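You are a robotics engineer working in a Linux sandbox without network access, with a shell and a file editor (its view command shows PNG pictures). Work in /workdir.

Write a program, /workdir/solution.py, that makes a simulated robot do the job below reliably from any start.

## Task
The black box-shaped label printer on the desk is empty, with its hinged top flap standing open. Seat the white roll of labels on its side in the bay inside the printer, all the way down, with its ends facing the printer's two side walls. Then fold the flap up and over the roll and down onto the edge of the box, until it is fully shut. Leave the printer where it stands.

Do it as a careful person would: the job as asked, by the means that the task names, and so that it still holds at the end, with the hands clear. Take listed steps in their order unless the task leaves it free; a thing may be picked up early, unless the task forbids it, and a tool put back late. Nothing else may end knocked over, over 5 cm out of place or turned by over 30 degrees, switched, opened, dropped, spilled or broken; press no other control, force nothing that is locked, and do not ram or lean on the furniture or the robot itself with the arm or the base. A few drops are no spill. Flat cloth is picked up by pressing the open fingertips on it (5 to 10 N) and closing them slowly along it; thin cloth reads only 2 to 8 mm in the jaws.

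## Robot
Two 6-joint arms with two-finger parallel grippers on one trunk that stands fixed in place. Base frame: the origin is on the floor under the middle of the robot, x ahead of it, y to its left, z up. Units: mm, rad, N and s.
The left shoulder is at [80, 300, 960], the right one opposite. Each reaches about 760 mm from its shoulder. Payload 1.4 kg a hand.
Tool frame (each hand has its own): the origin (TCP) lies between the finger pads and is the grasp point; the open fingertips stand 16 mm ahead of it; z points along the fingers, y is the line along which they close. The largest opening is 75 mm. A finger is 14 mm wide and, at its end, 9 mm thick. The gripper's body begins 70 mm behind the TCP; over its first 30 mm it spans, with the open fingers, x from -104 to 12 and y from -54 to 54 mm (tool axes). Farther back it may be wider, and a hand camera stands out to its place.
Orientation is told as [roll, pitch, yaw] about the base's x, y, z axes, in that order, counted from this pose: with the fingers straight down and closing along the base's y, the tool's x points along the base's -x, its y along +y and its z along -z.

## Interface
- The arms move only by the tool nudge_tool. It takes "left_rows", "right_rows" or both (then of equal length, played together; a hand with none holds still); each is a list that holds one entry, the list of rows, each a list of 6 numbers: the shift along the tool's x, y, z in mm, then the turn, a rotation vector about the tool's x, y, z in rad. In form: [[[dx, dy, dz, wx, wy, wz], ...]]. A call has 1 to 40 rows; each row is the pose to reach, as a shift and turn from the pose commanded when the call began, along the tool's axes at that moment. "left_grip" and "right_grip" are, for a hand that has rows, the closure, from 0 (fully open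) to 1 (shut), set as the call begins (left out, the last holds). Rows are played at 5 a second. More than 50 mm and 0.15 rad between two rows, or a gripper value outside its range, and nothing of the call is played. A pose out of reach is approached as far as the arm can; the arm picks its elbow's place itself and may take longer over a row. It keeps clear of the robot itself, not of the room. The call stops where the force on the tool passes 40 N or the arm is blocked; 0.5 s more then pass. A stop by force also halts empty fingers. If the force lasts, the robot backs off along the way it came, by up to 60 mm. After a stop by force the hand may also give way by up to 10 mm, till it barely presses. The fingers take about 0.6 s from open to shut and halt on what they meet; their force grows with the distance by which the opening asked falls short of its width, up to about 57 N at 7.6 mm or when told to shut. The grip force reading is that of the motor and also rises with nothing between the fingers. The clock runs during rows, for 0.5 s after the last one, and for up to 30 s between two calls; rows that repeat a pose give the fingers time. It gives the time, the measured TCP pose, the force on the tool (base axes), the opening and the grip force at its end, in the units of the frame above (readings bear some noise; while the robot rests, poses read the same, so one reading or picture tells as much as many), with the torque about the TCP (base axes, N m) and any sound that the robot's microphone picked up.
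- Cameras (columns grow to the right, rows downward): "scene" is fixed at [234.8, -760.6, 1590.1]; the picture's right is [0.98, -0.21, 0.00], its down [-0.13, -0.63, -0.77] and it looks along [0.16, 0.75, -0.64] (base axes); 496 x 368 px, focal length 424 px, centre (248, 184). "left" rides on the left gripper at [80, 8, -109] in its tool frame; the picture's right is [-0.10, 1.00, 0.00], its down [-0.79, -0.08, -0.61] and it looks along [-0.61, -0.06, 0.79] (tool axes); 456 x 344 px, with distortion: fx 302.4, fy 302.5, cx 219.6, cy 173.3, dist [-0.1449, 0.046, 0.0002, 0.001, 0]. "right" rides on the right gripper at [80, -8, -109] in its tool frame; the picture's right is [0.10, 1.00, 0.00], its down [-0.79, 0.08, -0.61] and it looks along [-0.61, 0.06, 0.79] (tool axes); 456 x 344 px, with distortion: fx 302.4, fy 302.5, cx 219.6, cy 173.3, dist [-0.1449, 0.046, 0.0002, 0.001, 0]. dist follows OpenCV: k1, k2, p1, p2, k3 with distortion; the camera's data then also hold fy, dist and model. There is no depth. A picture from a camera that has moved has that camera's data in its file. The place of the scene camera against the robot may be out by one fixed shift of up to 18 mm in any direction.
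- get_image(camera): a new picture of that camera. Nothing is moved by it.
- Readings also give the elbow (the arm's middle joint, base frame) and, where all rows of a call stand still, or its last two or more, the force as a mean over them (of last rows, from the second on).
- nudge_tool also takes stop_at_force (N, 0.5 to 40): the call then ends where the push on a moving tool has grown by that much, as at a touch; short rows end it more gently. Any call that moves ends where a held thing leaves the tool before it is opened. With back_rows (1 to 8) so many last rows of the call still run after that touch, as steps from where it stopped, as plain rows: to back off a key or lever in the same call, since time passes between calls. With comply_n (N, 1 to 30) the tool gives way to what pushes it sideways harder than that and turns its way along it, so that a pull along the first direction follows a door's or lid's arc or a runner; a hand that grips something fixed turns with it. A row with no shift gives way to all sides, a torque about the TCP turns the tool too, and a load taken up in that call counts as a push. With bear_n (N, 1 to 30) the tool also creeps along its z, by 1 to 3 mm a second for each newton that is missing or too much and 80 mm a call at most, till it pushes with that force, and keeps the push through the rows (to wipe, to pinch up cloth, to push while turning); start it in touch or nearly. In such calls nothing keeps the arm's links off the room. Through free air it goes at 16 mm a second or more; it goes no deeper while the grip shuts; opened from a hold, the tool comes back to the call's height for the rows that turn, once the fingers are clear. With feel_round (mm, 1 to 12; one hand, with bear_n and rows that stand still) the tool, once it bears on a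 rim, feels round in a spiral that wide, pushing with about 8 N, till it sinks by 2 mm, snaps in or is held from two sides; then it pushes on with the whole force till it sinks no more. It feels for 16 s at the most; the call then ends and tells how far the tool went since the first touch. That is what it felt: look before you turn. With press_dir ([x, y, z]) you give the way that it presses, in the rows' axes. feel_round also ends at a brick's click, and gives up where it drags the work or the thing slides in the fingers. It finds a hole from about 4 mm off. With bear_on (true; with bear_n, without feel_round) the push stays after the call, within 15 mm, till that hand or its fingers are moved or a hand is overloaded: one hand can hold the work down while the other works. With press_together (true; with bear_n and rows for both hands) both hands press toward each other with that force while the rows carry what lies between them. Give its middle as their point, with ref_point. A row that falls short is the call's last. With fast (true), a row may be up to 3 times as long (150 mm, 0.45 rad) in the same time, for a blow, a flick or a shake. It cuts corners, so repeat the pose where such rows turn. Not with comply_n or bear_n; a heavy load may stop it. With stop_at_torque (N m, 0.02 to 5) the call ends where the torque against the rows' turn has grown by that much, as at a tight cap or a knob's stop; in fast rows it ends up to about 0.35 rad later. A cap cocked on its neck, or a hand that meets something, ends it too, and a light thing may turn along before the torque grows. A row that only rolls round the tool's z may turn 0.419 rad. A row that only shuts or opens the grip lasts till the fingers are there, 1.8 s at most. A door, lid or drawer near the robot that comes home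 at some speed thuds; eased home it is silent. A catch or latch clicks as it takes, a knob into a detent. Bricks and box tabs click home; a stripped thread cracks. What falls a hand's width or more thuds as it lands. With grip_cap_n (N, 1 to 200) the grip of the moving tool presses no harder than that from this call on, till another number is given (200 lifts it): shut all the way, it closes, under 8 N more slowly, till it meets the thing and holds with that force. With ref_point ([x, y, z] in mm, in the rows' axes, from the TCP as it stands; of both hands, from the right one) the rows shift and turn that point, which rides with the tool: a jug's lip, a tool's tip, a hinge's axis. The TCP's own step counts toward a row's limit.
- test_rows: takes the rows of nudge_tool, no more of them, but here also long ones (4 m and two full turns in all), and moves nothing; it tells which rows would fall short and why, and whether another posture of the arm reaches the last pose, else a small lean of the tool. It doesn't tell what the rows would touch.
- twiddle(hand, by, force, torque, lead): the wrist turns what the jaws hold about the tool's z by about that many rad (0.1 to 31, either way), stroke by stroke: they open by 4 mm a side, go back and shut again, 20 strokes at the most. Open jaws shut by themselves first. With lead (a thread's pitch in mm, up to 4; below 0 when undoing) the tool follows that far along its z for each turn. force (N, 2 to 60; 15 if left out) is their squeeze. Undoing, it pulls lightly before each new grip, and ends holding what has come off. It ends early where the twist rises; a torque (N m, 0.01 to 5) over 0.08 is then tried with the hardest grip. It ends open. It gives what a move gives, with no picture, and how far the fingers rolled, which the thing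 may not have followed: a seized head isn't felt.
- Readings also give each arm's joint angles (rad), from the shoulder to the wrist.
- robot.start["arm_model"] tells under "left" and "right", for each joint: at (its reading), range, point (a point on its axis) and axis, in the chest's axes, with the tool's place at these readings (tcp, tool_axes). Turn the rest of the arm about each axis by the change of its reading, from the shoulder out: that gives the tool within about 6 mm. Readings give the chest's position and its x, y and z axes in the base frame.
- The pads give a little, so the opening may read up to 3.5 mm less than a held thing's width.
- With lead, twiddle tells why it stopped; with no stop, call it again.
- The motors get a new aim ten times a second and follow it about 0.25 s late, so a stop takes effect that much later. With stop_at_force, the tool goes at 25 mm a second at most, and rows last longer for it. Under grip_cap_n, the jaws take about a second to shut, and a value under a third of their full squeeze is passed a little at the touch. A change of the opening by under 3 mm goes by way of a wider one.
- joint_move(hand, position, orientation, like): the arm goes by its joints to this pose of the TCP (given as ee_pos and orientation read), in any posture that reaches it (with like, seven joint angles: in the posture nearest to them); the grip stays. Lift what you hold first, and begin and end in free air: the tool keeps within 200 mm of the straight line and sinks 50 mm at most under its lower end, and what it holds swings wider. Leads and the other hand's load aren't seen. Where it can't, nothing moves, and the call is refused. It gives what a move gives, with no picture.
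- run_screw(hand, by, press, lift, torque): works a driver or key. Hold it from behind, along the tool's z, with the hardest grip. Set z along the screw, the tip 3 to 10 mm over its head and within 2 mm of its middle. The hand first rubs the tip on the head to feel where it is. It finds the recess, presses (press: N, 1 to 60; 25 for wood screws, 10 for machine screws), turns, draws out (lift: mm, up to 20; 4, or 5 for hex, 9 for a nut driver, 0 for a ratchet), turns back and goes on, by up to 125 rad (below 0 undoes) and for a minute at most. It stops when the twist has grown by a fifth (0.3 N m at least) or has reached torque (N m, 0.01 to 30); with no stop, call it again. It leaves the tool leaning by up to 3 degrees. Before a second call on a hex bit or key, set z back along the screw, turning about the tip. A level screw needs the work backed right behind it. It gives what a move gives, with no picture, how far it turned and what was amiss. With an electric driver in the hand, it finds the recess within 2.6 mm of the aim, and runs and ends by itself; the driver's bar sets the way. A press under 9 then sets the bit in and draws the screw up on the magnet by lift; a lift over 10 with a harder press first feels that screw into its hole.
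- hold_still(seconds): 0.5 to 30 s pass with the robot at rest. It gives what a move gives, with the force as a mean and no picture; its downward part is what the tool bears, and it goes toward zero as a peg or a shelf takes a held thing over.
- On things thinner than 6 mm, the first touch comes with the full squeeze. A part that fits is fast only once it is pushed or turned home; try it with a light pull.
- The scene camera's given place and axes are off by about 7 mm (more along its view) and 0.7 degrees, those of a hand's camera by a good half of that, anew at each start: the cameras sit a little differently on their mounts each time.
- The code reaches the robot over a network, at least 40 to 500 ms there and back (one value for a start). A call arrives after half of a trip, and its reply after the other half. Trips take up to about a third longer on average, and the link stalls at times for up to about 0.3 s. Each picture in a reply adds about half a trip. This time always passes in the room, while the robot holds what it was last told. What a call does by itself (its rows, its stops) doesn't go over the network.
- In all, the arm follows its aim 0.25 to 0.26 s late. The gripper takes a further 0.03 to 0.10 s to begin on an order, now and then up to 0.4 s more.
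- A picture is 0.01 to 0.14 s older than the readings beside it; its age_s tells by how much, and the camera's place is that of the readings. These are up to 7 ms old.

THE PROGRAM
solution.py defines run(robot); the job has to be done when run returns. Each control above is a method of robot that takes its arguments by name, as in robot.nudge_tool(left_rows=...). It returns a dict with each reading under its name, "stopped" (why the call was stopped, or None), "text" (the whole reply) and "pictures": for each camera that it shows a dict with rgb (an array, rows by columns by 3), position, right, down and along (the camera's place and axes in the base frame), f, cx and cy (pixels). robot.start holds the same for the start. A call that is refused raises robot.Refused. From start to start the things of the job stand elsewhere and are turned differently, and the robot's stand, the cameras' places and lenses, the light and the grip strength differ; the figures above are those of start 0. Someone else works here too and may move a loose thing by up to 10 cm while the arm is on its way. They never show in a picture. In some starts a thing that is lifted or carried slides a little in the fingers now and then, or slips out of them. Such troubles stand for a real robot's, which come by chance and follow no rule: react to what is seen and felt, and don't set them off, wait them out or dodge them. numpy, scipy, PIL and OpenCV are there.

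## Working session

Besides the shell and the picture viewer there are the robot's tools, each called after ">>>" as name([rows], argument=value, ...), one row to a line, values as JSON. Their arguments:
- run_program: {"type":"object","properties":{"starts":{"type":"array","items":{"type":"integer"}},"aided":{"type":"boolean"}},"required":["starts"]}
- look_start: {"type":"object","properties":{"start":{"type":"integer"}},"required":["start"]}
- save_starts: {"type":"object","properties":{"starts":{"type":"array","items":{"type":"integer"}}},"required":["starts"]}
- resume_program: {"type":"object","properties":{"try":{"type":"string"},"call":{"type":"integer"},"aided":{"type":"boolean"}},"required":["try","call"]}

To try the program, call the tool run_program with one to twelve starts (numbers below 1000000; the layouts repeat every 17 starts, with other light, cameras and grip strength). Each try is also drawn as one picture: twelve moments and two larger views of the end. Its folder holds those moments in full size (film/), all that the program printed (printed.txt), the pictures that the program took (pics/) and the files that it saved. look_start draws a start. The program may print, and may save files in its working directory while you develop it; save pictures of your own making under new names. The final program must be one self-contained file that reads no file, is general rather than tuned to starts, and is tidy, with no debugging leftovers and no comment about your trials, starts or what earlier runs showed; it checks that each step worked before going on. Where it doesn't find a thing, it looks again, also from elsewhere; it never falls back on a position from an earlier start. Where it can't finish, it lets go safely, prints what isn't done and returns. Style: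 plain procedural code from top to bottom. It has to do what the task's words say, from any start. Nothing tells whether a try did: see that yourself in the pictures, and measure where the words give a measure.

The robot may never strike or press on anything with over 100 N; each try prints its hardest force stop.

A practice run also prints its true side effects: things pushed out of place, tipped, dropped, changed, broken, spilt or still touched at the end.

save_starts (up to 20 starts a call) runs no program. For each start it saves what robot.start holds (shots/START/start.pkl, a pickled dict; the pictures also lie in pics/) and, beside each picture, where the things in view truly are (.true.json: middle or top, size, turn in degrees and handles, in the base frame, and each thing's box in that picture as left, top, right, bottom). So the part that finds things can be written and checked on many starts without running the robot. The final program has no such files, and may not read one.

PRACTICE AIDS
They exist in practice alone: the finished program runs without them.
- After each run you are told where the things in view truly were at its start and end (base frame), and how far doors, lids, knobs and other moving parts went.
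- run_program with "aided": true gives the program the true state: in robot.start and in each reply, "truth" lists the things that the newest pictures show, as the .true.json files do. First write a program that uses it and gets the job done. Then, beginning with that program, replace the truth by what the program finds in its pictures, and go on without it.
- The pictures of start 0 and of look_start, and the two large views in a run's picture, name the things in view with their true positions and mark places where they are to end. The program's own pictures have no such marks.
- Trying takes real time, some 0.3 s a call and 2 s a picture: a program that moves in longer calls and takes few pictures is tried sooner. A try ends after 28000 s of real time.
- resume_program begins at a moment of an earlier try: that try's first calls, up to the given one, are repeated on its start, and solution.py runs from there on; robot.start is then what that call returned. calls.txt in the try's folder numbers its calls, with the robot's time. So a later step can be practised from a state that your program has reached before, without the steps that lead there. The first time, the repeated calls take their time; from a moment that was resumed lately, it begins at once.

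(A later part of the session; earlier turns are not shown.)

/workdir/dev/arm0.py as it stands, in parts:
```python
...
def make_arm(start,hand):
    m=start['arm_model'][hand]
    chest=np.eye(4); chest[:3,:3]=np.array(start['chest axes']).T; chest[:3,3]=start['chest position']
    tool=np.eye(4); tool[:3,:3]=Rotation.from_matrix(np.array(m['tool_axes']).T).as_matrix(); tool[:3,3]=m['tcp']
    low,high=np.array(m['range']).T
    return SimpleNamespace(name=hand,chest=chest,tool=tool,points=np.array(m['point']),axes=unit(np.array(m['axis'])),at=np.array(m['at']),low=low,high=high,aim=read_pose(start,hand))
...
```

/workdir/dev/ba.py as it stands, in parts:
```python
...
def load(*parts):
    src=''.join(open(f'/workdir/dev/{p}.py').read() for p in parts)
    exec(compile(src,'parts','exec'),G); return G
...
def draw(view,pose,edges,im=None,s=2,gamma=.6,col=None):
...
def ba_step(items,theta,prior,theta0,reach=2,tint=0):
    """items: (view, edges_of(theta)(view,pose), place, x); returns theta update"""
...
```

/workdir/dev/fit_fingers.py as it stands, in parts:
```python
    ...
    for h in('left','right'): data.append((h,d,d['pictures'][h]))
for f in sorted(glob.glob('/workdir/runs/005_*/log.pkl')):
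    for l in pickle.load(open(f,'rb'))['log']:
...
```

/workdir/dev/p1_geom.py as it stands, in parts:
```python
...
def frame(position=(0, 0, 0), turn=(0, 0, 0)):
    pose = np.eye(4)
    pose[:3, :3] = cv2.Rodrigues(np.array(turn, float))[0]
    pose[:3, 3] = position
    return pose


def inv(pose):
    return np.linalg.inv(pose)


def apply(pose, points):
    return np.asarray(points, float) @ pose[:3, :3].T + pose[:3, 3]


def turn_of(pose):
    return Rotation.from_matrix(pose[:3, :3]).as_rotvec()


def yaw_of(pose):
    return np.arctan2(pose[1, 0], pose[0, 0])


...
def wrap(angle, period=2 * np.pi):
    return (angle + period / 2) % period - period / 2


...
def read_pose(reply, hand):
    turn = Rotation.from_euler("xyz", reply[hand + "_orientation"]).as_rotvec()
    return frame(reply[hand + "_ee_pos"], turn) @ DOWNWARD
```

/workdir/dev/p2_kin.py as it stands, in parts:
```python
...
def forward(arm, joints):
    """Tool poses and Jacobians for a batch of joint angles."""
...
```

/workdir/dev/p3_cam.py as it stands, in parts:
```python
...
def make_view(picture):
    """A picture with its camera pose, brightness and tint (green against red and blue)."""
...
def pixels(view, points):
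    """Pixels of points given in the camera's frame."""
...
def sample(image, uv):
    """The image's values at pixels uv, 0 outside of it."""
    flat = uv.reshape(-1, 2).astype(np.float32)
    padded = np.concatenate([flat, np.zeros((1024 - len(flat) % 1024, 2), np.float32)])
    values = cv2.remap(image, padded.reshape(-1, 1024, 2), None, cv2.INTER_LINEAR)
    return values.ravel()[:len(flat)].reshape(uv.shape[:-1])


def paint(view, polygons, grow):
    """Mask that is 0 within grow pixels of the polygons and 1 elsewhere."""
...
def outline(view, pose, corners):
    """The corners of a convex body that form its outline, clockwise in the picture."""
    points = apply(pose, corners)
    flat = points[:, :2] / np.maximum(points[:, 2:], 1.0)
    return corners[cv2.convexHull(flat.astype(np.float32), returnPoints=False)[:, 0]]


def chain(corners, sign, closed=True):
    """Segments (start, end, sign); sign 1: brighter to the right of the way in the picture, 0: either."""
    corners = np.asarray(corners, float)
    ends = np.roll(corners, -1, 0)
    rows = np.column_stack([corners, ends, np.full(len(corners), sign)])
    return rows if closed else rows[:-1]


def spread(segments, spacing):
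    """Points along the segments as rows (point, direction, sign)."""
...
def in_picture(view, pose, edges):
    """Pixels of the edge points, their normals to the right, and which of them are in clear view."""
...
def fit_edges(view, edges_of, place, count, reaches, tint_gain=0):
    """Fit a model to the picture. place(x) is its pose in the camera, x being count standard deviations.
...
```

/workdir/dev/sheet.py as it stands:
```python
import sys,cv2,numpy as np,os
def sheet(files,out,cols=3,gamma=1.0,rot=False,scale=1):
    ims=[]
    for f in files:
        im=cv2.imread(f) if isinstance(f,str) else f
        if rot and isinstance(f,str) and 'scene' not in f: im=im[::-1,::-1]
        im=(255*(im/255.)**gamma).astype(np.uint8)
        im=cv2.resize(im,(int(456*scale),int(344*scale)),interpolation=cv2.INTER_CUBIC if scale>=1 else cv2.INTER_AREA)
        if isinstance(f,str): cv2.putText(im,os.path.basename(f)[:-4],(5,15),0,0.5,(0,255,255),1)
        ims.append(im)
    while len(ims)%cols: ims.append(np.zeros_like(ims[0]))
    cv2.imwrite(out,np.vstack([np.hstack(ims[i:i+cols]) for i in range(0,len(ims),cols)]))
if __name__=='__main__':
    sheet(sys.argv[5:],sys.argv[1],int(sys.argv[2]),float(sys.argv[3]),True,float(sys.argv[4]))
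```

View /tmp/s.png

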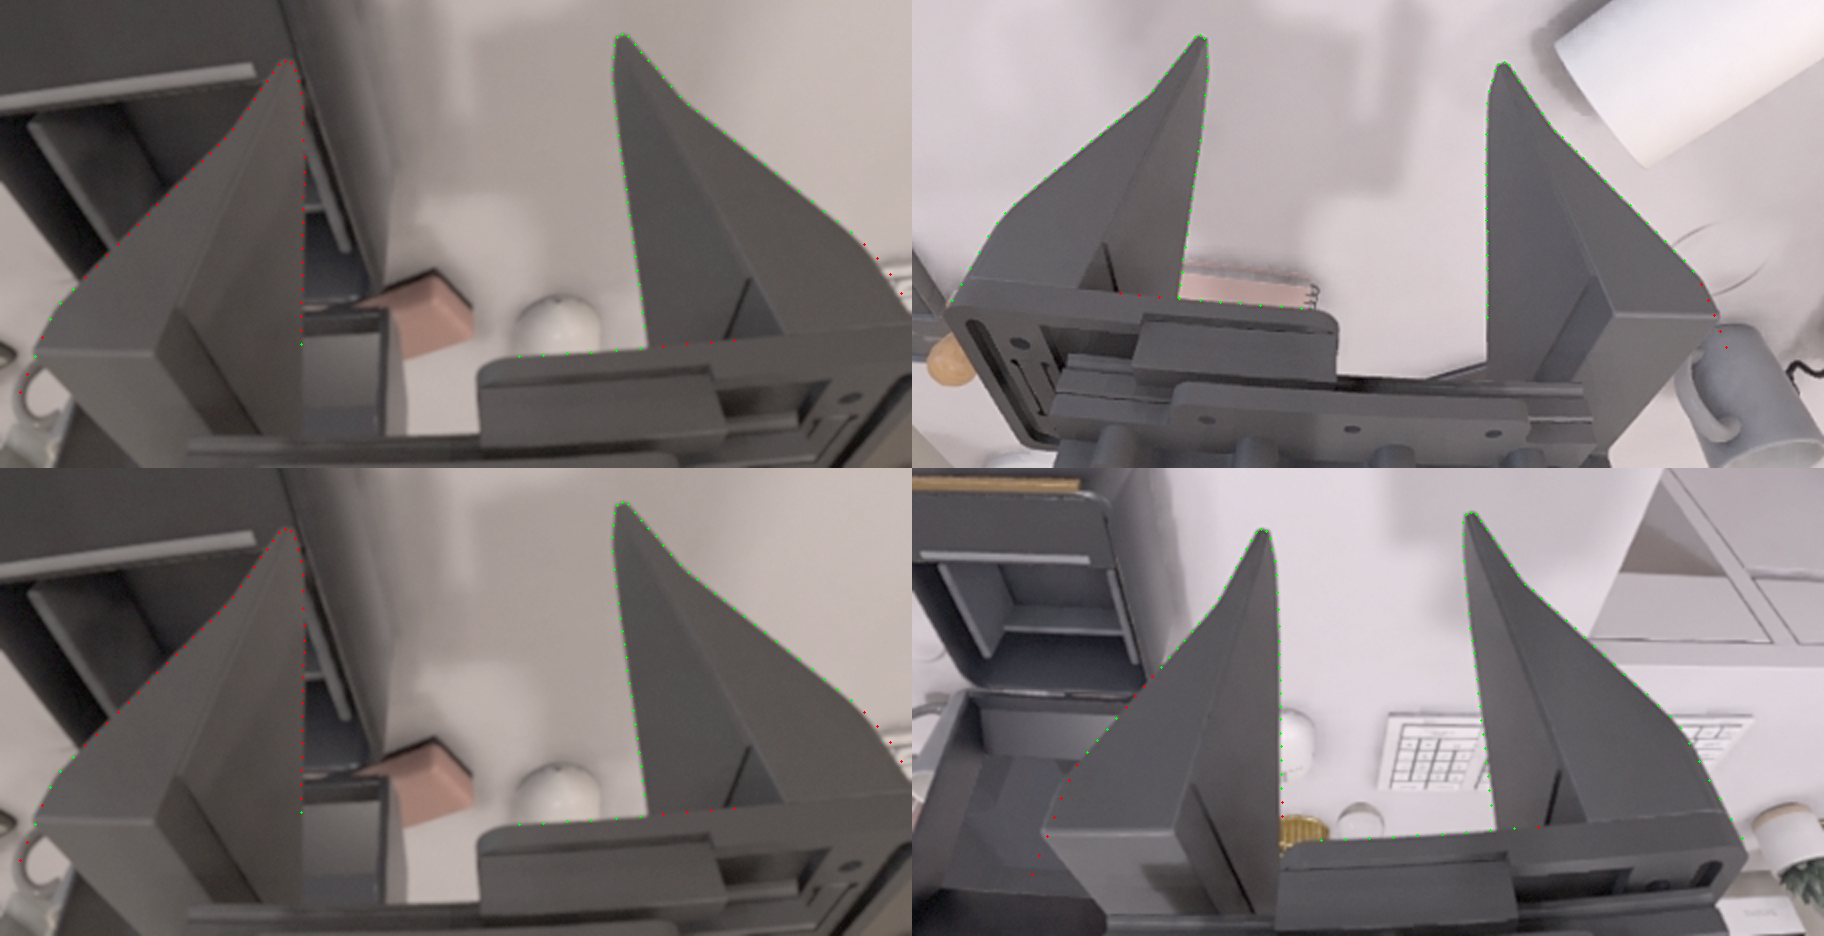

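```bash
cd /workdir; cat > /tmp/a.py <<'E'
import sys; sys.path.insert(0,'/workdir/dev')
from ba import *
globals().update(load('p1_geom','p3_cam'))
ims=[]
for s in (0,5,3,7,13,4,6,14):
    d=pickle.load(open(f'/workdir/shots/{s}/start.pkl','rb')); v=make_view(d['pictures']['scene'])
    import json
    T={t['name']:t for t in json.load(open(f'/workdir/shots/{s}/pics/000_scene.true.json'))['things']}
    u=pixels(v,apply(inv(v.pose),np.array(T['label printer']['centre'])+[55,0,70]))
    im=cv2.getRectSubPix(v.rgb[:,:,::-1].astype(np.uint8),(190,190),tuple(u.tolist()))
    ims.append(cv2.resize((255*(im/255.)**.5).astype(np.uint8),None,fx=2,fy=2,interpolation=cv2.INTER_CUBIC))
cv2.imwrite('/tmp/s.png',np.vstack([np.hstack(ims[:4]),np.hstack(ims[4:])]))
E
python3 /tmp/a.py
```

```text
(no output)
```

View /tmp/s.png

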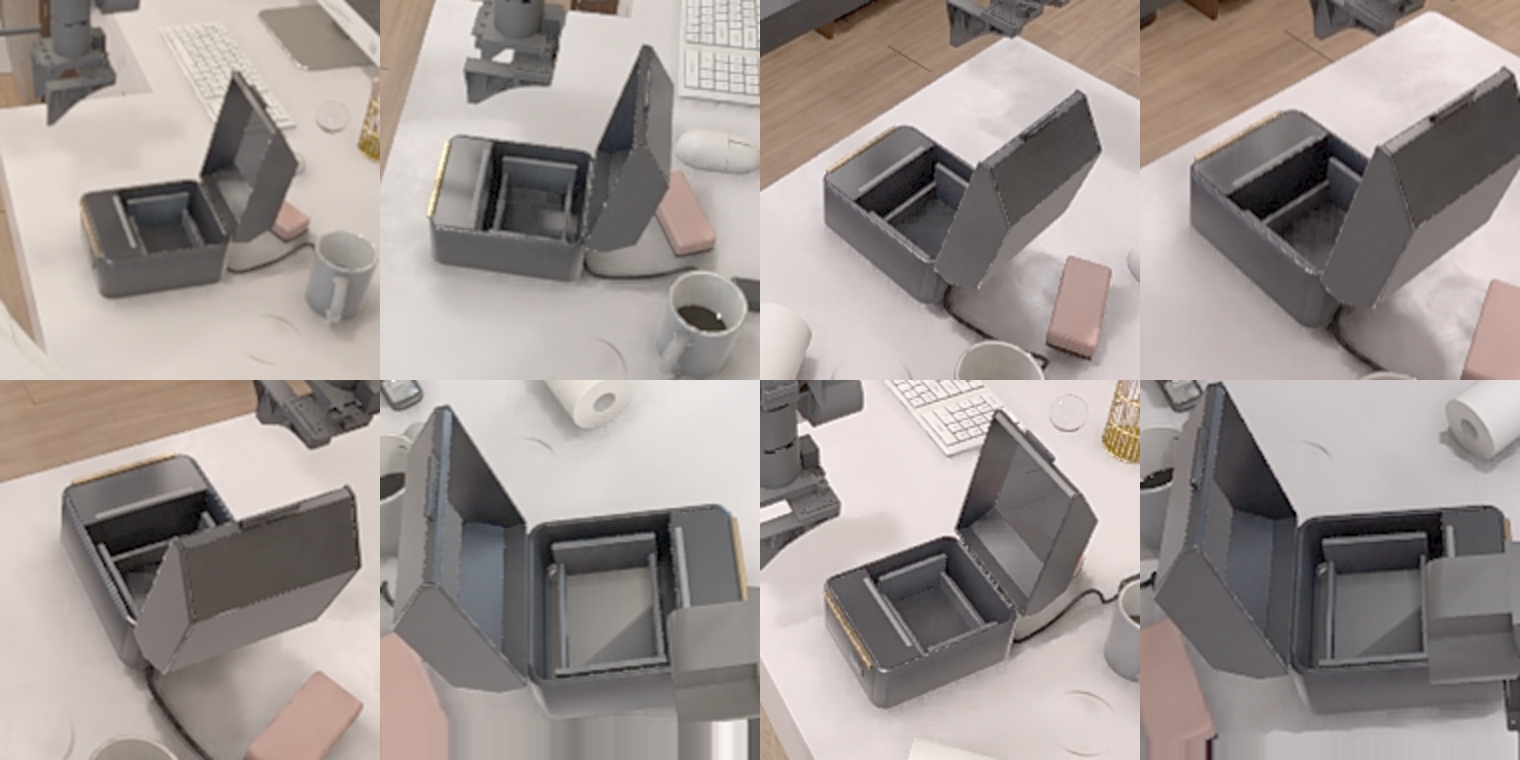

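```bash
cd /workdir; cat > dev/fit_printer.py <<'E'
import sys,json; sys.path.insert(0,'/workdir/dev')
from ba import *
globals().update(load('p1_geom','p3_cam'))
from sheet import sheet
FINGER=np.array([[-39.6,0.3,-32.6],[-15.9,0,3.2],[-4.3,0,14.9],[5,0.2,16],[6.9,2.2,15],[7.4,6.9,-13.1],[8.6,21.1,-50.3],[7,23.7,-64]])
def finger_edges(h,w):
    P=FINGER+[0,w/2,0]; side=1 if h=='left' else -1
    bar=np.array([[6.3,w/2-5,-63.4],[6.6,w/2-31,-63.6]])*[1,side,1]
    return spread(np.vstack([chain(P[:7],-1,False),chain(P[:7]*[1,-1,1],1,False),chain(bar,side,False)]),2.5)
def mount_of(h,r,p):
    v=make_view(p); M=inv(read_pose(r,h))@v.pose; E=finger_edges(h,75)
    f=fit_edges(v,lambda *a:E,lambda x:inv(frame(4*x[:3])@M@frame(turn=.006*x[3:])),6,(24,20,14,10,6,4,3,2))
    return inv(f.pose),f.share
def mask_hand(v,M,w=75):
    P=np.vstack([[-60,0,-64],FINGER,[8,26,-70],[0,26,-100]])+[0,w/2,0]
    body=np.array([[7,-62,-62],[7,62,-62],[7,62,-90],[7,-62,-90]])
    v.clear=paint(v,[pixels(v,apply(inv(M),Q)) for Q in(P,P*[1,-1,1],body)],4)
names='u0 u1 hv r h b tp gl gt gh gi ri rt rh bu bv bh su0 su1 sv sh du lv a0 b1 a2 b2 a3 b3 a4 b4'.split()
th0=np.array([-115,63,75,14,75,3,0,43.4,5,58,53,38,4,30,-116,57.5,71,-67,-62,52,74,-60,75,0,20,25,60,120,60,178,12.])
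def rect(u0,u1,v0,v1,w): return chain([[u0,v0,w],[u0,v1,w],[u1,v1,w],[u1,v0,w]],1)
def mk(th):
    S=SimpleNamespace(**dict(zip(names,th)))
    ring=np.array([[cu+S.r*np.cos(a),cv*(S.hv-S.r)+S.r*np.sin(a)] for k,(cu,cv) in enumerate([(S.u1-S.r,1),(S.u0+S.r,1),(S.u0+S.r,-1),(S.u1-S.r,-1)]) for a in (k+np.linspace(0,1,4))*np.pi/2])
    body=np.vstack([np.c_[ring,np.full(16,S.h)],np.c_[ring*(1-S.tp/75),np.full(16,S.b)]])
    prof=[(S.a0,0),(S.a0,S.b1),(S.a2,S.b2),(S.a3,S.b3),(S.a4,S.b4),(S.a4,0)]
    lid=apply(frame([63,0,76],np.radians(100)*Y),[[-a,s*S.lv,b] for a,b in prof for s in(-1,1)])
    top=np.vstack([rect(S.su0,S.su1,-S.sv,S.sv,S.sh),chain([[S.du,68,S.sh-1],[S.du,-68,S.sh-1]],1,False),chain([[S.bu+4,-S.bv,S.bh],[S.bu,-S.bv,S.bh],[S.bu,S.bv,S.bh],[S.bu+4,S.bv,S.bh]],0,False)])
    inner=np.vstack([rect(-S.gl,S.gl,S.gi,S.gi+S.gt,S.gh),rect(-S.gl,S.gl,-S.gi-S.gt,-S.gi,S.gh),rect(S.ri,S.ri+S.rt,-53,53,S.rh)[[0,2]],rect(-S.ri-S.rt,-S.ri,-53,53,S.rh)[[0,2]]])
    def edges(view,pose):
        eye=inv(pose)[:3,3]; sp=4.13 if np.linalg.norm(eye)<600 else 8.13
        ob,ol=outline(view,pose,body),outline(view,pose,lid)
        def outside(E,poly):
            m=paint(view,[pixels(view,apply(pose,poly))],2); return sample(m,pixels(view,apply(pose,E[:,:3])))>.5
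        B=spread(chain(ob,-1),sp); Ld=spread(chain(ol,-1),sp*1.5); I=spread(inner,sp); T=spread(top,sp)
        def at(w): return I[:,:3]+(eye-I[:,:3])*((w-I[:,2])/(eye[2]-I[:,2]))[:,None]
        a=at(75); g=at(58)
        I=I[(np.abs(a[:,0])<58)&(np.abs(a[:,1])<69)&((I[:,2]>50)|(np.abs(g[:,1])<52))]
        E=np.vstack([B,I,T])
        return np.vstack([E[outside(E,ol)],Ld[outside(Ld,ob)]])
    return edges
def mkplace(C,O,sp,sr):
    return lambda x: inv(frame(C[:3,3]+sp*x[:3],sr*x[3:])@frame(turn=turn_of(C)))@frame(O)
if __name__=='__main__':
    items=[];meta=[]
    for s in range(17):
        d=pickle.load(open(f'/workdir/shots/{s}/start.pkl','rb')); v=make_view(d['pictures']['scene'])
        T={t['name']:t for t in json.load(open(f'/workdir/shots/{s}/pics/000_scene.true.json'))['things']}
        items.append([v,mk,mkplace(v.pose,np.array(T['label printer']['centre'])+[27,0,-37],10,.012),0]); meta.append(None)
    for f in sorted(glob.glob('/workdir/runs/005_*/log.pkl')):
        D=pickle.load(open(f,'rb')); L=D['log']; M,sh=mount_of('left',L[2]['reply'],L[2]['pic'])
        for l in L:
            if l['tag']=='printer':
                v=make_view(l['pic']); mask_hand(v,M); Tr=read_pose(l['reply'],'left')
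                place=(lambda Tr,M,O:lambda x:inv(frame(5*x[:3])@Tr@frame(turn=.05*x[3:])@M)@frame(O))(Tr,M,D['O'])
                items.append([v,mk,place,0]); meta.append((f,l,M,D))
    th=th0.copy(); pr=np.full(len(th),5.); pr[names.index('gi')]=.03; pr[names.index('h')]=.3;pr[names.index('hv')]=.1; pr[names.index('ri')]=.2; pr[-8:]=15
    for it in range(5):
        sh=[]
        for I,m in zip(items,meta):
            f=fit_edges(I[0],mk(th),I[2],6,(30,24,16,12,8,6,4,3,2) if m else (14,10,6,4,3,2)); I[3]=f.x; sh.append(f.share)
        sh=np.array(sh); print(sh[:17].mean(),sh[17:].mean(),(sh<.35).sum())
        good=[I for I,s in zip(items,sh) if s>.25][it%2::2 if it<4 else 1]
        th=ba_step(good,th,pr,th0,6 if it<2 else 3)
        print({k:round(float(v),1) for k,v in zip(names,th)})
    print(sh)
    pickle.dump((th,[(m[0],m[1]['reply'],m[2],m[3]['start'],m[3]['O'],inv(I[2](I[3])),s) for I,m,s in zip(items,meta,sh) if m]),open('/workdir/dev/printer_fit.pkl','wb'))
    ims=[draw(I[0],I[2](I[3]),mk(th)(I[0],I[2](I[3])),s=1) for I in [items[i] for i in (3,4,17,18,20,22,23,27,28)]]
    sheet(ims,'/tmp/s.png',3)
E
time python3 dev/fit_printer.py
```

```text
0.6327508491862649 0.6144705748715426 0
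{'u0': -114.7, 'u1': 64.7, 'hv': 74.5, 'r': 16.5, 'h': 74.7, 'b': 4.4, 'tp': 1.1, 'gl': 43.8, 'gt': 5.4, 'gh': 60.7, 'gi': 53.1, 'ri': 37.7, 'rt': 4.4, 'rh': 34.2, 'bu': -115.4, 'bv': 56.8, 'bh': 71.9, 'su0': -67.7, 'su1': -62.5, 'sv': 52.4, 'sh': 76.3, 'du': -61.1, 'lv': 73.9, 'a0': 2.4, 'b1': 16.1, 'a2': 24.0, 'b2': 58.7, 'a3': 128.6, 'b3': 53.7, 'a4': 179.9, 'b4': 10.1}
0.737616326427307 0.7345429163603315 0
{'u0': -114.2, 'u1': 65.3, 'hv': 74.4, 'r': 17.4, 'h': 74.7, 'b': 4.2, 'tp': 1.6, 'gl': 44.1, 'gt': 5.7, 'gh': 61.7, 'gi': 53.1, 'ri': 37.6, 'rt': 4.5, 'rh': 35.8, 'bu': -114.9, 'bv': 56.8, 'bh': 72.1, 'su0': -67.9, 'su1': -62.7, 'sv': 52.5, 'sh': 77.5, 'du': -61.6, 'lv': 73.6, 'a0': 3.2, 'b1': 11.4, 'a2': 23.5, 'b2': 55.1, 'a3': 134.3, 'b3': 50.1, 'a4': 179.5, 'b4': 11.1}
0.774070415882996 0.7903240654767952 0
{'u0': -113.8, 'u1': 65.0, 'hv': 74.4, 'r': 17.2, 'h': 74.7, 'b': 3.4, 'tp': 1.7, 'gl': 44.1, 'gt': 5.8, 'gh': 61.7, 'gi': 53.1, 'ri': 37.7, 'rt': 4.5, 'rh': 36.0, 'bu': -114.6, 'bv': 56.7, 'bh': 72.1, 'su0': -68.0, 'su1': -62.8, 'sv': 52.5, 'sh': 77.6, 'du': -61.7, 'lv': 73.5, 'a0': 3.1, 'b1': 17.5, 'a2': 25.5, 'b2': 52.3, 'a3': 134.9, 'b3': 49.5, 'a4': 179.2, 'b4': 11.1}
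0.7843633608895446 0.8005992325524022 0
{'u0': -113.6, 'u1': 65.0, 'hv': 74.4, 'r': 17.4, 'h': 74.7, 'b': 3.6, 'tp': 1.7, 'gl': 44.1, 'gt': 5.9, 'gh': 61.8, 'gi': 53.1, 'ri': 37.7, 'rt': 4.5, 'rh': 36.0, 'bu': -114.5, 'bv': 56.7, 'bh': 72.2, 'su0': -68.0, 'su1': -62.8, 'sv': 52.5, 'sh': 77.7, 'du': -61.8, 'lv': 73.5, 'a0': 3.1, 'b1': 20.3, 'a2': 27.3, 'b2': 49.6, 'a3': 135.2, 'b3': 49.7, 'a4': 179.8, 'b4': 10.1}
0.8003570837317768 0.8031646703230936 0
{'u0': -113.4, 'u1': 64.7, 'hv': 74.2, 'r': 17.1, 'h': 74.5, 'b': 2.7, 'tp': 1.7, 'gl': 44.1, 'gt': 5.8, 'gh': 61.4, 'gi': 53.1, 'ri': 37.7, 'rt': 4.5, 'rh': 35.6, 'bu': -114.3, 'bv': 56.6, 'bh': 71.8, 'su0': -68.0, 'su1': -62.8, 'sv': 52.4, 'sh': 77.3, 'du': -61.8, 'lv': 73.5, 'a0': 2.6, 'b1': 22.5, 'a2': 28.9, 'b2': 49.6, 'a3': 134.8, 'b3': 49.7, 'a4': 179.4, 'b4': 10.3}
[0.85 0.79 0.86 0.84 0.72 0.87 0.9  0.81 0.79 0.53 0.89 0.81 0.82 0.88 0.65 0.9  0.7  0.86 0.82 0.89 0.89 0.87 0.79 0.74 0.8  0.83 0.81 0.86 0.82 0.75 0.82 0.85 0.87
 0.9  0.76 0.83 0.83 0.68 0.87 0.79 0.79 0.82 0.86 0.73 0.77 0.83 0.87 0.78 0.81 0.74 0.67 0.81 0.79 0.74 0.69 0.83 0.81 0.82 0.88 0.87 0.8  0.83 0.82 0.69 0.82 0.81
 0.79 0.75 0.84 0.75 0.76 0.83 0.84 0.81 0.85 0.8  0.74 0.8  0.78 0.76 0.7  0.82 0.79 0.84 0.89 0.89 0.83 0.86 0.83 0.72 0.86 0.65 0.65 0.73 0.84]
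real	0m45.303s
user	0m42.026s
sys	0m3.463s
```

View /tmp/s.png

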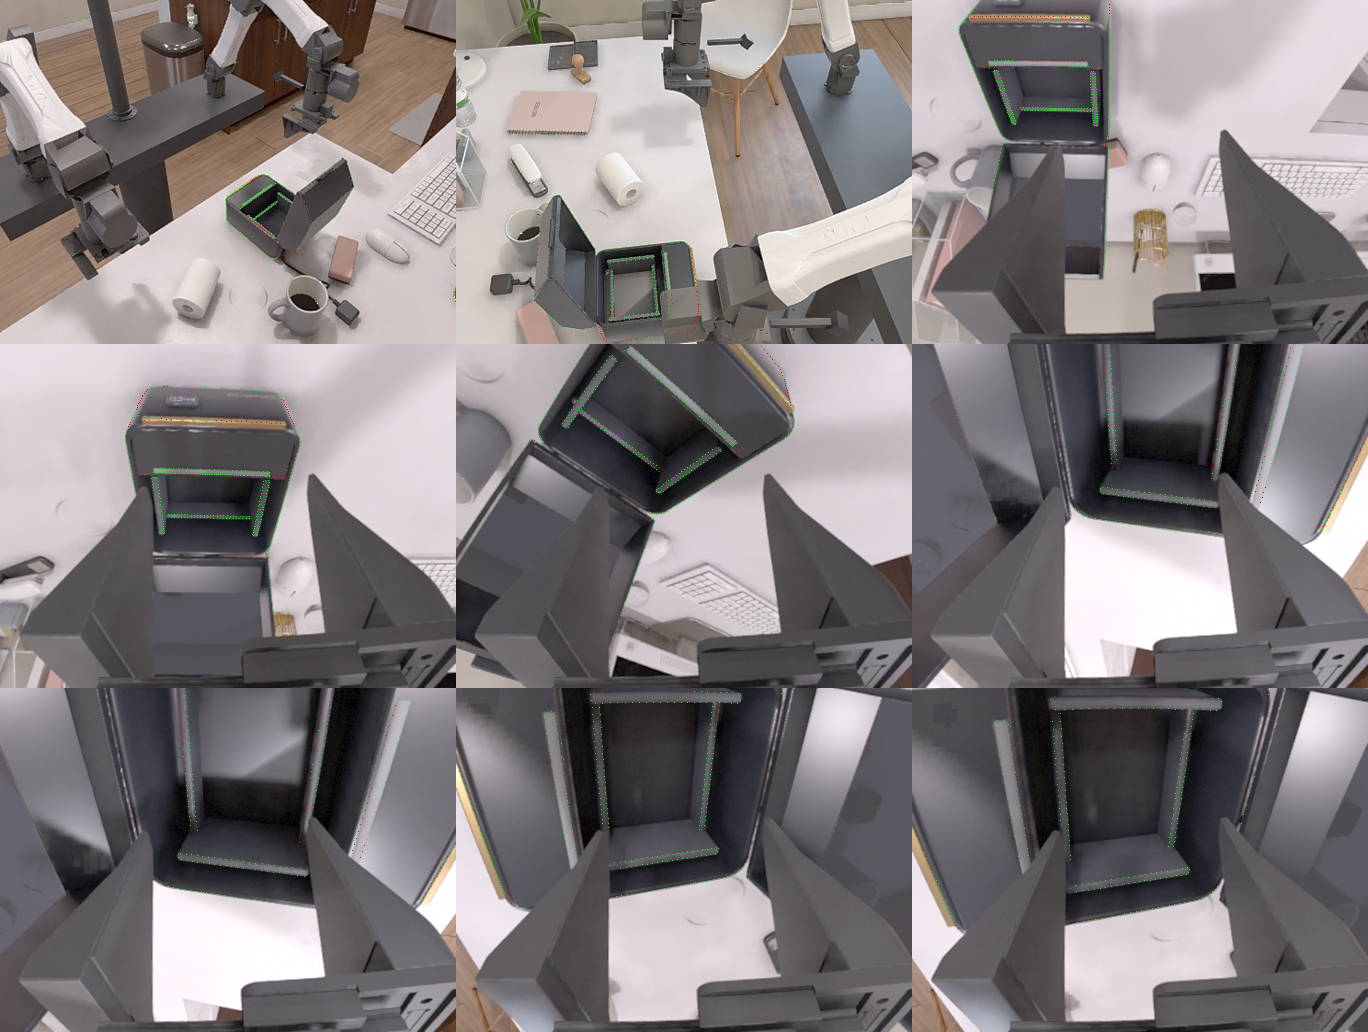

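```bash
cd /workdir
cat > /tmp/a.py <<'E'
import sys; sys.path.insert(0,'/workdir/dev')
from ba import *
globals().update(load('p1_geom','arm0','p2_kin'))
from scipy.optimize import least_squares
th,D=pickle.load(open('/workdir/dev/printer_fit.pkl','rb'))
for f in sorted({d[0] for d in D}):
    S=[d for d in D if d[0]==f]; arm=make_arm(S[0][3],'left')
    q=np.array([d[1]['left_joint angles'] for d in S])
    Tt=np.array([frame(d[4])@d[5]@inv(d[2]) for d in S]); Tr=np.array([read_pose(d[1],'left') for d in S])
    def err(A,B): return np.c_[A[:,:3,3]-B[:,:3,3],np.degrees(Rotation.from_matrix(A[:,:3,:3]@B[:,:3,:3].transpose(0,2,1)).as_rotvec())]
    def res(x,raw=False):
        P=forward(arm,q+x[:7]*.03)[0]@frame(x[7:10],x[10:13]*.006)
        e=err(Tt,P)
        return e if raw else np.r_[(e/[1,1,1,.3,.3,.3]).ravel(),x]
    s=least_squares(res,np.zeros(13),loss='soft_l1')
    print(f[-16:-8],'offs deg',np.degrees(s.x[:7]*.03),s.x[7:10],np.degrees(s.x[10:]*.006),'raw mean',err(Tt,Tr).mean(0),'sd',err(Tt,Tr).std(0),'\n   resid sd',res(s.x,1).std(0))
    if 'start3' in f or 'start4' in f: print(np.c_[err(Tt,Tr),res(s.x,1)].round(1))
E
python3 /tmp/a.py
```

```text
_start10 offs deg [-0.06  0.24 -0.   -0.23  0.73  1.77  8.31] [-1.39  0.28 -0.49] [ 0.13  0.03 -0.1 ] raw mean [ 1.32  3.54 -0.72 -0.43 -0.32  8.42] sd [4.79 3.47 2.75 1.13 0.44 0.39] 
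   resid sd [0.71 2.51 2.42 1.52 0.33 0.24]
5_start2 offs deg [ 1.83 -3.05 -0.    3.77 -4.23  2.85 -1.44] [-2.31 -0.66 -0.31] [0.07 0.03 0.1 ] raw mean [-0.59 -5.84  8.09  1.96 -4.08 -2.35] sd [2.12 2.86 3.54 0.51 0.55 0.3 ] 
   resid sd [1.59 0.83 2.63 0.3  0.55 0.17]
5_start3 offs deg [-1.24  0.32  0.   -0.08  0.77 -2.26  0.07] [-1.43 -0.27 -0.11] [0.06 0.09 0.02] raw mean [-0.28  4.34 -2.55 -1.46  2.03  0.7 ] sd [1.09 2.54 2.27 0.68 0.6  0.38] 
   resid sd [0.56 1.49 1.09 0.48 0.48 0.3 ]
[[-1.2 -2.4 -0.3 -1.8  1.3  1.2 -0.1 -3.3  0.5 -0.  -0.4  0.5]
 [ 1.5  3.8 -1.6 -1.1  1.7  1.3  1.1  1.4 -1.1  0.4 -0.3  0.3]
 [ 0.6  3.2 -1.5 -1.5  1.9  0.5  1.  -0.3  0.1 -0.1 -0.1 -0.1]
 [-0.5  3.2 -1.9 -1.5  1.8  0.7 -0.4 -0.9 -0.4  0.3 -0.1  0.1]
 [-0.9  5.4 -0.3 -2.3  2.2  0.4 -0.4  0.1  1.7 -0.6  0.5 -0.1]
 [-1.3  5.4 -0.7 -1.6  1.4  0.8 -0.7 -0.5  0.4  0.2 -0.2  0. ]
 [-0.8  6.4 -0.5 -1.9  1.3  0.8 -0.1 -0.1  1.  -0.  -0.4 -0.1]
 [ 0.1  8.8 -0.  -2.9  2.6  0.7 -0.1  2.7  2.9 -1.4  0.7  0.1]
 [ 0.5  4.4 -3.8 -1.3  2.1  0.7  0.3  0.6 -0.9  0.   0.1 -0. ]
 [ 0.   4.  -5.3 -0.7  2.6  0.5  0.9 -0.  -0.5  0.4  0.5 -0.2]
 [-1.6  3.3 -5.5 -1.3  2.   0.8 -0.5 -0.9 -0.7 -0.  -0.   0. ]
 [-1.7  3.7 -5.2 -1.1  2.   0.8 -0.2 -0.4 -0.4  0.1 -0.1  0.1]
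 [ 1.8  7.2 -6.5 -0.   3.5 -0.3 -0.   2.6 -0.   0.5  1.3 -0.8]]
5_start4 offs deg [-0.4   0.84 -0.   -1.42  1.19 -1.24 -2.36] [-1.05  0.31  0.1 ] [-0.    0.57  0.03] raw mean [ 0.66  1.16 -0.73 -0.22  1.43 -2.17] sd [2.13 2.12 1.37 1.03 0.5  0.22] 
   resid sd [0.84 2.11 1.36 0.56 0.54 0.22]
[[ 2.1 -1.6  0.9 -0.3  1.  -1.9  1.1 -2.6  0.   0.2 -0.4  0.3]
 [ 2.4  1.8 -0.1 -0.6  1.5 -2.1  1.2  0.2 -1.  -0.  -0.1 -0. ]
 [ 0.9  1.4 -0.  -0.3  1.5 -2.3 -0.2 -0.  -0.1 -0.  -0.  -0. ]
 [-0.2  1.5 -1.2 -0.4  1.4 -2.3  0.1 -0.3 -1.2  0.2 -0.1  0. ]
 [-1.8  1.3 -0.4 -0.9  1.5 -2.4 -0.8 -0.   0.9 -0.3  0.5 -0. ]
 [-2.6  1.4 -0.6 -1.   0.9 -2.4 -0.6 -0.6  0.6  0.1 -0.  -0.1]
 [-2.9  1.1 -1.5 -1.   0.9 -2.3 -0.6 -0.4  0.6  0.  -0.2  0. ]
 [-0.9  6.7  2.7 -2.5  2.  -2.3  0.3  5.7  4.3 -1.9  1.   0.2]
 [ 2.8  1.6 -2.7  0.2  1.4 -1.8  1.3  0.1 -0.9 -0.1 -0.2  0.2]
 [ 2.9 -0.3 -1.6  1.2  1.8 -1.8  0.4  1.3 -0.5  0.6  0.7  0.3]
 [ 1.  -1.6 -2.1  0.5  1.1 -2.2 -0.6 -1.4 -0.4  0.1  0.1 -0.2]
 [ 0.7 -1.3 -1.7  0.7  0.9 -2.1 -0.7 -0.6  0.1  0.3 -0.  -0.1]
 [ 4.1  3.1 -1.   1.5  2.7 -2.4  1.6  4.   1.2  0.2  1.5 -0.6]]
5_start5 offs deg [ 0.27  0.33 -0.   -0.68  0.9   0.67 -2.13] [-1.    0.07  0.49] [0.03 0.25 0.05] raw mean [ 0.41  0.57  0.6   1.58  0.52 -2.1 ] sd [2.09 1.99 0.98 0.64 0.39 0.23] 
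   resid sd [1.16 1.95 0.84 0.35 0.55 0.27]
5_start6 offs deg [ 0.3  -1.85 -0.    2.72 -2.6   0.2   0.24] [-2.39 -0.44 -0.1 ] [-0.22  0.07  0.03] raw mean [-0.36 -2.24  2.48 -0.3  -1.83  0.11] sd [1.74 2.16 2.79 0.5  0.78 0.55] 
   resid sd [1.4  1.09 2.98 0.48 0.72 0.53]
```

```bash
cd /workdir
cat > dev/p0_const.py <<'E'
DESK = 750.0
LEVER = 200.0                       # mm that count as much as one radian

# The roll's frame: origin in its middle, x along its axis.
ROLL_RADIUS, ROLL_HALF, CORE_RADIUS = 35.0, 50.0, 12.5

# The printer's frame: origin on the desk under the bay's middle, x toward the hinge, z up.
BOX_FRONT, BOX_BACK, BOX_HALF, BOX_TOP, BOX_CORNER = -113.5, 65.0, 74.3, 74.6, 17.0
GUIDE_TOP, SEAT = 61.5, 43.0        # top of the bay's end guides; height of a seated roll's axis
HINGE, LID_OPEN = np.array([63.0, 0.0, 76.0]), np.radians(100)
LID_HALF = 73.5
LID_PROFILE = [(-2.6, 0), (-2.6, 22), (-29, 50), (-135, 50), (-179.5, 10), (-179.5, 0)]

# One finger's outline as the hand camera sees it, in tool axes, y counted from its pad.
FINGER = np.array([[-39.6, 0.3, -32.6], [-15.9, 0, 3.2], [-4.3, 0, 14.9], [5, 0.2, 16],
                   [6.9, 2.2, 15], [7.4, 6.9, -13.1], [8.6, 21.1, -50.3]])

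E
cat > dev/p4_models.py <<'E'

# ---------------------------------------------------------------- edge models

def lid_frame(angle):
    return frame(HINGE, angle * Y)


def lid_corners(angle):
    return apply(lid_frame(angle), [[x, y, z] for x, z in LID_PROFILE for y in (-LID_HALF, LID_HALF)])


def box_corners():
    side = BOX_HALF - BOX_CORNER
    back, front = BOX_BACK - BOX_CORNER, BOX_FRONT + BOX_CORNER
    ring = np.array([[x + BOX_CORNER * np.cos(angle), y + BOX_CORNER * np.sin(angle), 0]
                     for k, (x, y) in enumerate([(back, side), (front, side), (front, -side), (back, -side)])
                     for angle in (k + np.linspace(0, 1, 4)) * np.pi / 2])
    return np.vstack([ring + BOX_TOP * Z, 0.977 * ring + 3 * Z])


def circle(x, radius, count):
    angles = np.linspace(0, 2 * np.pi, count, endpoint=False)
    return np.column_stack([np.full(count, x), radius * np.cos(angles), radius * np.sin(angles)])


def top_face(x0, x1, y0, y1, z):
    return chain([[x0, y0, z], [x0, y1, z], [x1, y1, z], [x1, y0, z]], 1)


BOX = box_corners()
ROLL = np.vstack([circle(-ROLL_HALF, ROLL_RADIUS, 48), circle(ROLL_HALF, ROLL_RADIUS, 48)])
DECK_EDGES = spread(np.vstack([
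    top_face(-68, -62.8, -52.4, 52.4, 77.4),
    chain([[-110.4, -56.6, 72], [-114.4, -56.6, 72], [-114.4, 56.6, 72], [-110.4, 56.6, 72]], 0, False)]), 4)
BAY_EDGES = spread(np.vstack([
    top_face(-44, 44, 53.1, 58.9, GUIDE_TOP), top_face(-44, 44, -58.9, -53.1, GUIDE_TOP),
    top_face(37.7, 42.2, -53, 53, 35.7)[::2], top_face(-42.2, -37.7, -53, 53, 35.7)[::2]]), 4)


def beside(view, pose, edges, rim):
    """The edge points that the body with this outline doesn't cover in the picture."""
    mask = paint(view, [pixels(view, apply(pose, rim))], 2)
    return edges[sample(mask, pixels(view, apply(pose, edges[:, :3]))) > 0.5]


def shows_from_bay(eye, points):
    """Which points inside the printer (its frame) the eye sees over the walls and the guides."""
    def crossing(height):
        return np.abs(points + (eye - points) * ((height - points[:, 2]) / (eye[2] - points[:, 2]))[:, None])
    over_walls = (points[:, 2] > BOX_TOP) | np.all(crossing(BOX_TOP)[:, :2] < [58, 69], axis=1)
    return over_walls & ((points[:, 2] > GUIDE_TOP - 1) | (crossing(GUIDE_TOP)[:, 1] < 52))


def printer_outline(view, pose, lid_angle=LID_OPEN):
    box, lid = outline(view, pose, BOX), outline(view, pose, lid_corners(lid_angle))
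    return np.vstack([beside(view, pose, spread(chain(box, -1), 4), lid),
                      beside(view, pose, spread(chain(lid, -1), 6), box)])


def printer_edges(view, pose, lid_angle=LID_OPEN):
    inner = np.vstack([DECK_EDGES, BAY_EDGES[shows_from_bay(inv(pose)[:3, 3], BAY_EDGES[:, :3])]])
    inner = beside(view, pose, inner, outline(view, pose, lid_corners(lid_angle)))
    return np.vstack([printer_outline(view, pose, lid_angle), inner])


def roll_outline(view, pose):
    return spread(chain(outline(view, pose, ROLL), 0), 4.6)


def roll_edges(view, pose):
    """The roll's outline and, where an end shows, that end's near rim and its core."""
    eye = inv(pose)[:3, 3]
    edges = roll_outline(view, pose)
    if abs(eye[0]) < ROLL_HALF + 0.12 * np.linalg.norm(eye):
        return edges
    end = np.sign(eye[0])
    rim = spread(chain(circle(end * ROLL_HALF, ROLL_RADIUS, 48), 0), 5)
    core = spread(chain(circle(end * ROLL_HALF, CORE_RADIUS, 18), end), 5)
    return np.vstack([edges, rim[rim[:, 1:3] @ eye[1:] > ROLL_RADIUS ** 2], core])


def finger_edges(hand, width):
    finger = FINGER + width / 2 * Y
    side = 1 if hand == "left" else -1
    slide = np.array([[6.3, width / 2 - 5, -63.4], [6.6, width / 2 - 31, -63.6]]) * [1, side, 1]
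    return spread(np.vstack([chain(finger, -1, False), chain(finger * [1, -1, 1], 1, False),
                             chain(slide, side, False)]), 2.5)


def mask_fingers(view, mount, width):
    finger = np.vstack([[-60, 0, -64], FINGER, [8, 26, -68], [0, 26, -100]]) + width / 2 * Y
    body = np.array([[7, -62, -62], [7, 62, -62], [7, 62, -90], [7, -62, -90]])
    shapes = [finger, finger * [1, -1, 1], body]
    view.clear = paint(view, [pixels(view, apply(inv(mount), shape)) for shape in shapes], 4)


# ---------------------------------------------------------------- finding things in a picture

def scan(view, cue, outline_of, poses, count):
    """The best places on the desk for an outline with the cue high inside; poses give the turns to try."""
    to_camera = inv(view.pose)
    shifts = np.array([[x, y, 0] for x in range(-45, 50, 10) for y in range(-45, 50, 10)], float)
    size = np.array(cue.shape[::-1])
    found = []
    for block in [(x, y, 0) for x in range(300, 801, 100) for y in range(-600, 601, 100)]:
        middle = apply(to_camera, np.add(block, (DESK + 40) * Z))
        if middle[2] < 60 or np.any(np.abs(pixels(view, middle) - size / 2) > size / 2 + 60):
            continue
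        gap = 7 * view.focal[0] / middle[2]
        for pose in poses:
            pose = frame(block) @ pose
            edges = outline_of(view, to_camera @ pose)
            if len(edges) < 20:
                continue
            kept = edges[::1 + len(edges) // 50]
            normal = in_picture(view, to_camera @ pose, kept)[1]
            uv = pixels(view, apply(to_camera, apply(pose, kept[:, :3]) + shifts[:, None]))
            inner, outer = uv + gap * normal, uv - gap * normal
            clear = sample(view.clear, inner) * sample(view.clear, outer)
            scores = ((sample(cue, inner) - sample(cue, outer)) * clear).sum(1) / (clear.sum(1) + 0.3 * len(kept))
            found.append((scores.max(), frame(shifts[scores.argmax()]) @ pose))
    best = []
    for _, pose in sorted(found, key=lambda entry: -entry[0]):
        if len(best) < count and all(np.linalg.norm(pose[:3, 3] - other[:3, 3]) > 25
                                     or abs(pose[:3, 0] @ other[:3, 0]) < 0.9 for other in best):
            best.append(pose)
    return best


def placing(view, pose, shift, turn):
    """place(x) for a thing that may lie shift and turn away on the desk; the camera may be off as well."""
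    def place(x):
        camera = view.pivot @ frame(view.doubt[0] * x[:3], view.doubt[1] * x[3:6]) @ inv(view.pivot) @ view.pose
        moved = frame(pose[:3, 3] + shift * np.append(x[6:8], 0), turn * x[8] * Z) @ frame(turn=turn_of(pose))
        return inv(camera) @ moved
    return place


def reaches_for(view, pose, millimetres):
    """Shrinking search ranges, in pixels, for a thing that may be that far from its expected place."""
    first = millimetres * view.focal[0] / np.linalg.norm(pose[:3, 3] - view.pose[:3, 3])
    return [reach for reach in (32, 24, 17, 12, 8, 6, 4) if reach <= max(first, 6)] + [3, 2, 2]


def fit_printer(view, pose, doubt=12, lid_angle=LID_OPEN):
    found = fit_edges(view, lambda *where: printer_edges(*where, lid_angle),
                      placing(view, pose, doubt, doubt / 100), 9, reaches_for(view, pose, doubt))
    found.world = view.pose @ found.pose
    found.good = found.share > 0.5 and found.score > 60
    return found


def find_printer(view):
    light = np.percentile(view.grey, 85)
    dark = cv2.GaussianBlur(np.clip((0.6 - view.grey / light) / 0.25, 0, 1).astype(np.float32), (0, 0), 1.5)
    turns = [frame(DESK * Z, yaw * Z) for yaw in np.linspace(-0.6, 0.6, 7)]
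    fits = [fit_printer(view, pose) for pose in scan(view, dark, printer_outline, turns, 6)]
    return max((fit for fit in fits if fit.good), key=lambda fit: fit.score, default=None)


def paper_cue(view):
    """1 where the picture is as white as paper, 0 on the pinkish desk and on dark things."""
    light = view.grey > 0.55 * np.percentile(view.grey, 90)
    counts, bins = np.histogram(view.tint[light], 200, (-0.3, 0.3))
    desk = bins[np.argmax(np.convolve(counts, [1, 2, 1], "same"))] + 0.0015
    white = np.clip((view.tint - desk - 0.004) / 0.011, 0, 1) * (view.tint < desk + 0.06)
    return cv2.GaussianBlur((white * (view.grey > 0.4 * np.percentile(view.grey, 90))).astype(np.float32), (0, 0), 1.5)


def fit_roll(view, pose, doubt=12):
    found = fit_edges(view, roll_edges, placing(view, pose, doubt, doubt / 50), 9,
                      reaches_for(view, pose, doubt), 500)
    found.world = view.pose @ found.pose
    found.white, found.shown = roll_cover(view, found.pose)
    found.good = found.share > 0.55 and found.white > 0.6 and found.shown > 0.45
    return found


def roll_cover(view, pose):
    """How white the picture is within the roll's outline, and the share of the roll that is in view."""
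    uv = pixels(view, apply(pose, np.vstack([ROLL[::4] * [along, 0.75, 0.75] for along in (0.15, 0.5, 0.85)])))
    clear = sample(view.clear, uv)
    return (sample(paper_cue(view), uv) * clear).sum() / (clear.sum() + 1), clear.mean()


def find_roll(view):
    turns = [frame((DESK + ROLL_RADIUS) * Z, yaw * Z) for yaw in np.arange(10) * np.pi / 10]
    turns.append(frame((DESK + ROLL_HALF) * Z, np.pi / 2 * Y))
    fits = [fit_roll(view, pose) for pose in scan(view, paper_cue(view), roll_outline, turns, 8)]
    return max((fit for fit in fits if fit.good), key=lambda fit: fit.share * fit.white, default=None)

E
cat > dev/test_find.py <<'E'
import sys,json,time; sys.path.insert(0,'/workdir/dev')
from ba import *
globals().update(load('p1_geom','p0_const','p3_cam','p4_models'))
ims=[]
for s in map(int,sys.argv[1:]):
    d=pickle.load(open(f'/workdir/shots/{s}/start.pkl','rb')); v=make_view(d['pictures']['scene']); v.pivot=v.pose; v.doubt=(6,.012)
    T={t['name']:t for f in glob.glob(f'/workdir/shots/{s}/pics/*.true.json') for t in json.load(open(f))['things']}
    t=time.time(); p=find_printer(v); t1=time.time(); r=find_roll(v); t2=time.time()
    o=f'{s} {t1-t:.1f} {t2-t1:.1f} '
    if p: o+=f"P {p.share:.2f} {p.score:.0f} {(p.world[:3,3]-np.array(T['label printer']['centre'])-[27,0,-37]).round()} {np.degrees(yaw_of(p.world)):.1f} "
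    else: o+='P none '
    if r: o+=f"R {r.share:.2f} {r.white:.2f} {r.shown:.2f} {(r.world[:3,3]-T['label roll']['centre']).round()} {wrap(np.degrees(yaw_of(r.world))-T['label roll']['yaw'],180):.1f}"
    else: o+='R none'
    print(o)
E
python3 dev/test_find.py $(seq 0 16)
```

```text
0 1.4 1.7 P 0.84 415 [ 0. -6. -5.] -0.2 R 0.56 0.91 0.50 [-237.  -44.    1.] -64.7
1 1.7 1.6 P 0.80 367 [16. -5.  4.] -0.1 R 0.82 0.98 1.00 [ 15. -10.  -3.] 0.3
2 1.1 1.5 P 0.85 361 [  2. -17.  -5.] -0.2 R 0.84 0.97 1.00 [  0. -15.  -2.] -0.5
3 1.5 1.6 P 0.83 355 [ 6.  3. -5.] 0.3 R 0.86 0.89 1.00 [ 5.  7. -7.] -0.5
4 1.5 1.5 P 0.73 385 [ 2.  5. -3.] 1.0 R 0.85 0.96 1.00 [ 7.  4. -4.] 1.1
5 1.3 1.5 P 0.87 459 [-12.  20.  -4.] 0.6 R none
6 1.2 1.4 P 0.91 462 [12. -4.  5.] -0.2 R 0.92 0.76 1.00 [16.  1. -3.] 0.1
7 1.2 1.3 P 0.81 344 [16. 11.  2.] 0.3 R 0.83 0.94 1.00 [13. 12. -3.] 1.3
8 1.5 1.8 P 0.78 370 [-11. -10.  -1.] 0.1 R 0.85 0.94 1.00 [-11. -11.  -3.] 0.6
9 1.5 1.5 P 0.52 270 [ -2. -22.   4.] 0.2 R 0.76 0.91 1.00 [  5. -28.  -7.] -0.3
10 1.1 1.3 P 0.88 342 [  2.   6. -16.] 0.2 R 0.74 0.96 1.00 [  7.  12. -13.] 0.4
11 1.3 1.4 P 0.82 378 [-4.  4. -1.] -0.5 R 0.86 0.94 1.00 [-7.  1. -5.] 0.2
12 1.1 1.4 P 0.83 196 [-14. -20.  -1.] 0.2 R 0.88 0.92 1.00 [-14. -20.  -6.] 0.1
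13 1.0 1.2 P 0.88 326 [-8.  6.  7.] 0.1 R 0.87 0.72 1.00 [-13.   8.   2.] -0.0
14 1.4 1.1 P 0.68 365 [-4. -0.  2.] -0.0 R 0.79 0.79 1.00 [-3. -5. -1.] 0.5
15 1.0 1.4 P 0.90 380 [ 0. 22. -5.] -0.1 R 0.81 0.94 1.00 [-1. 25. -8.] -0.4
16 1.4 1.6 P 0.69 327 [-7.  3.  7.] 0.6 R 0.85 0.96 1.00 [-8. -2.  4.] 0.5
```

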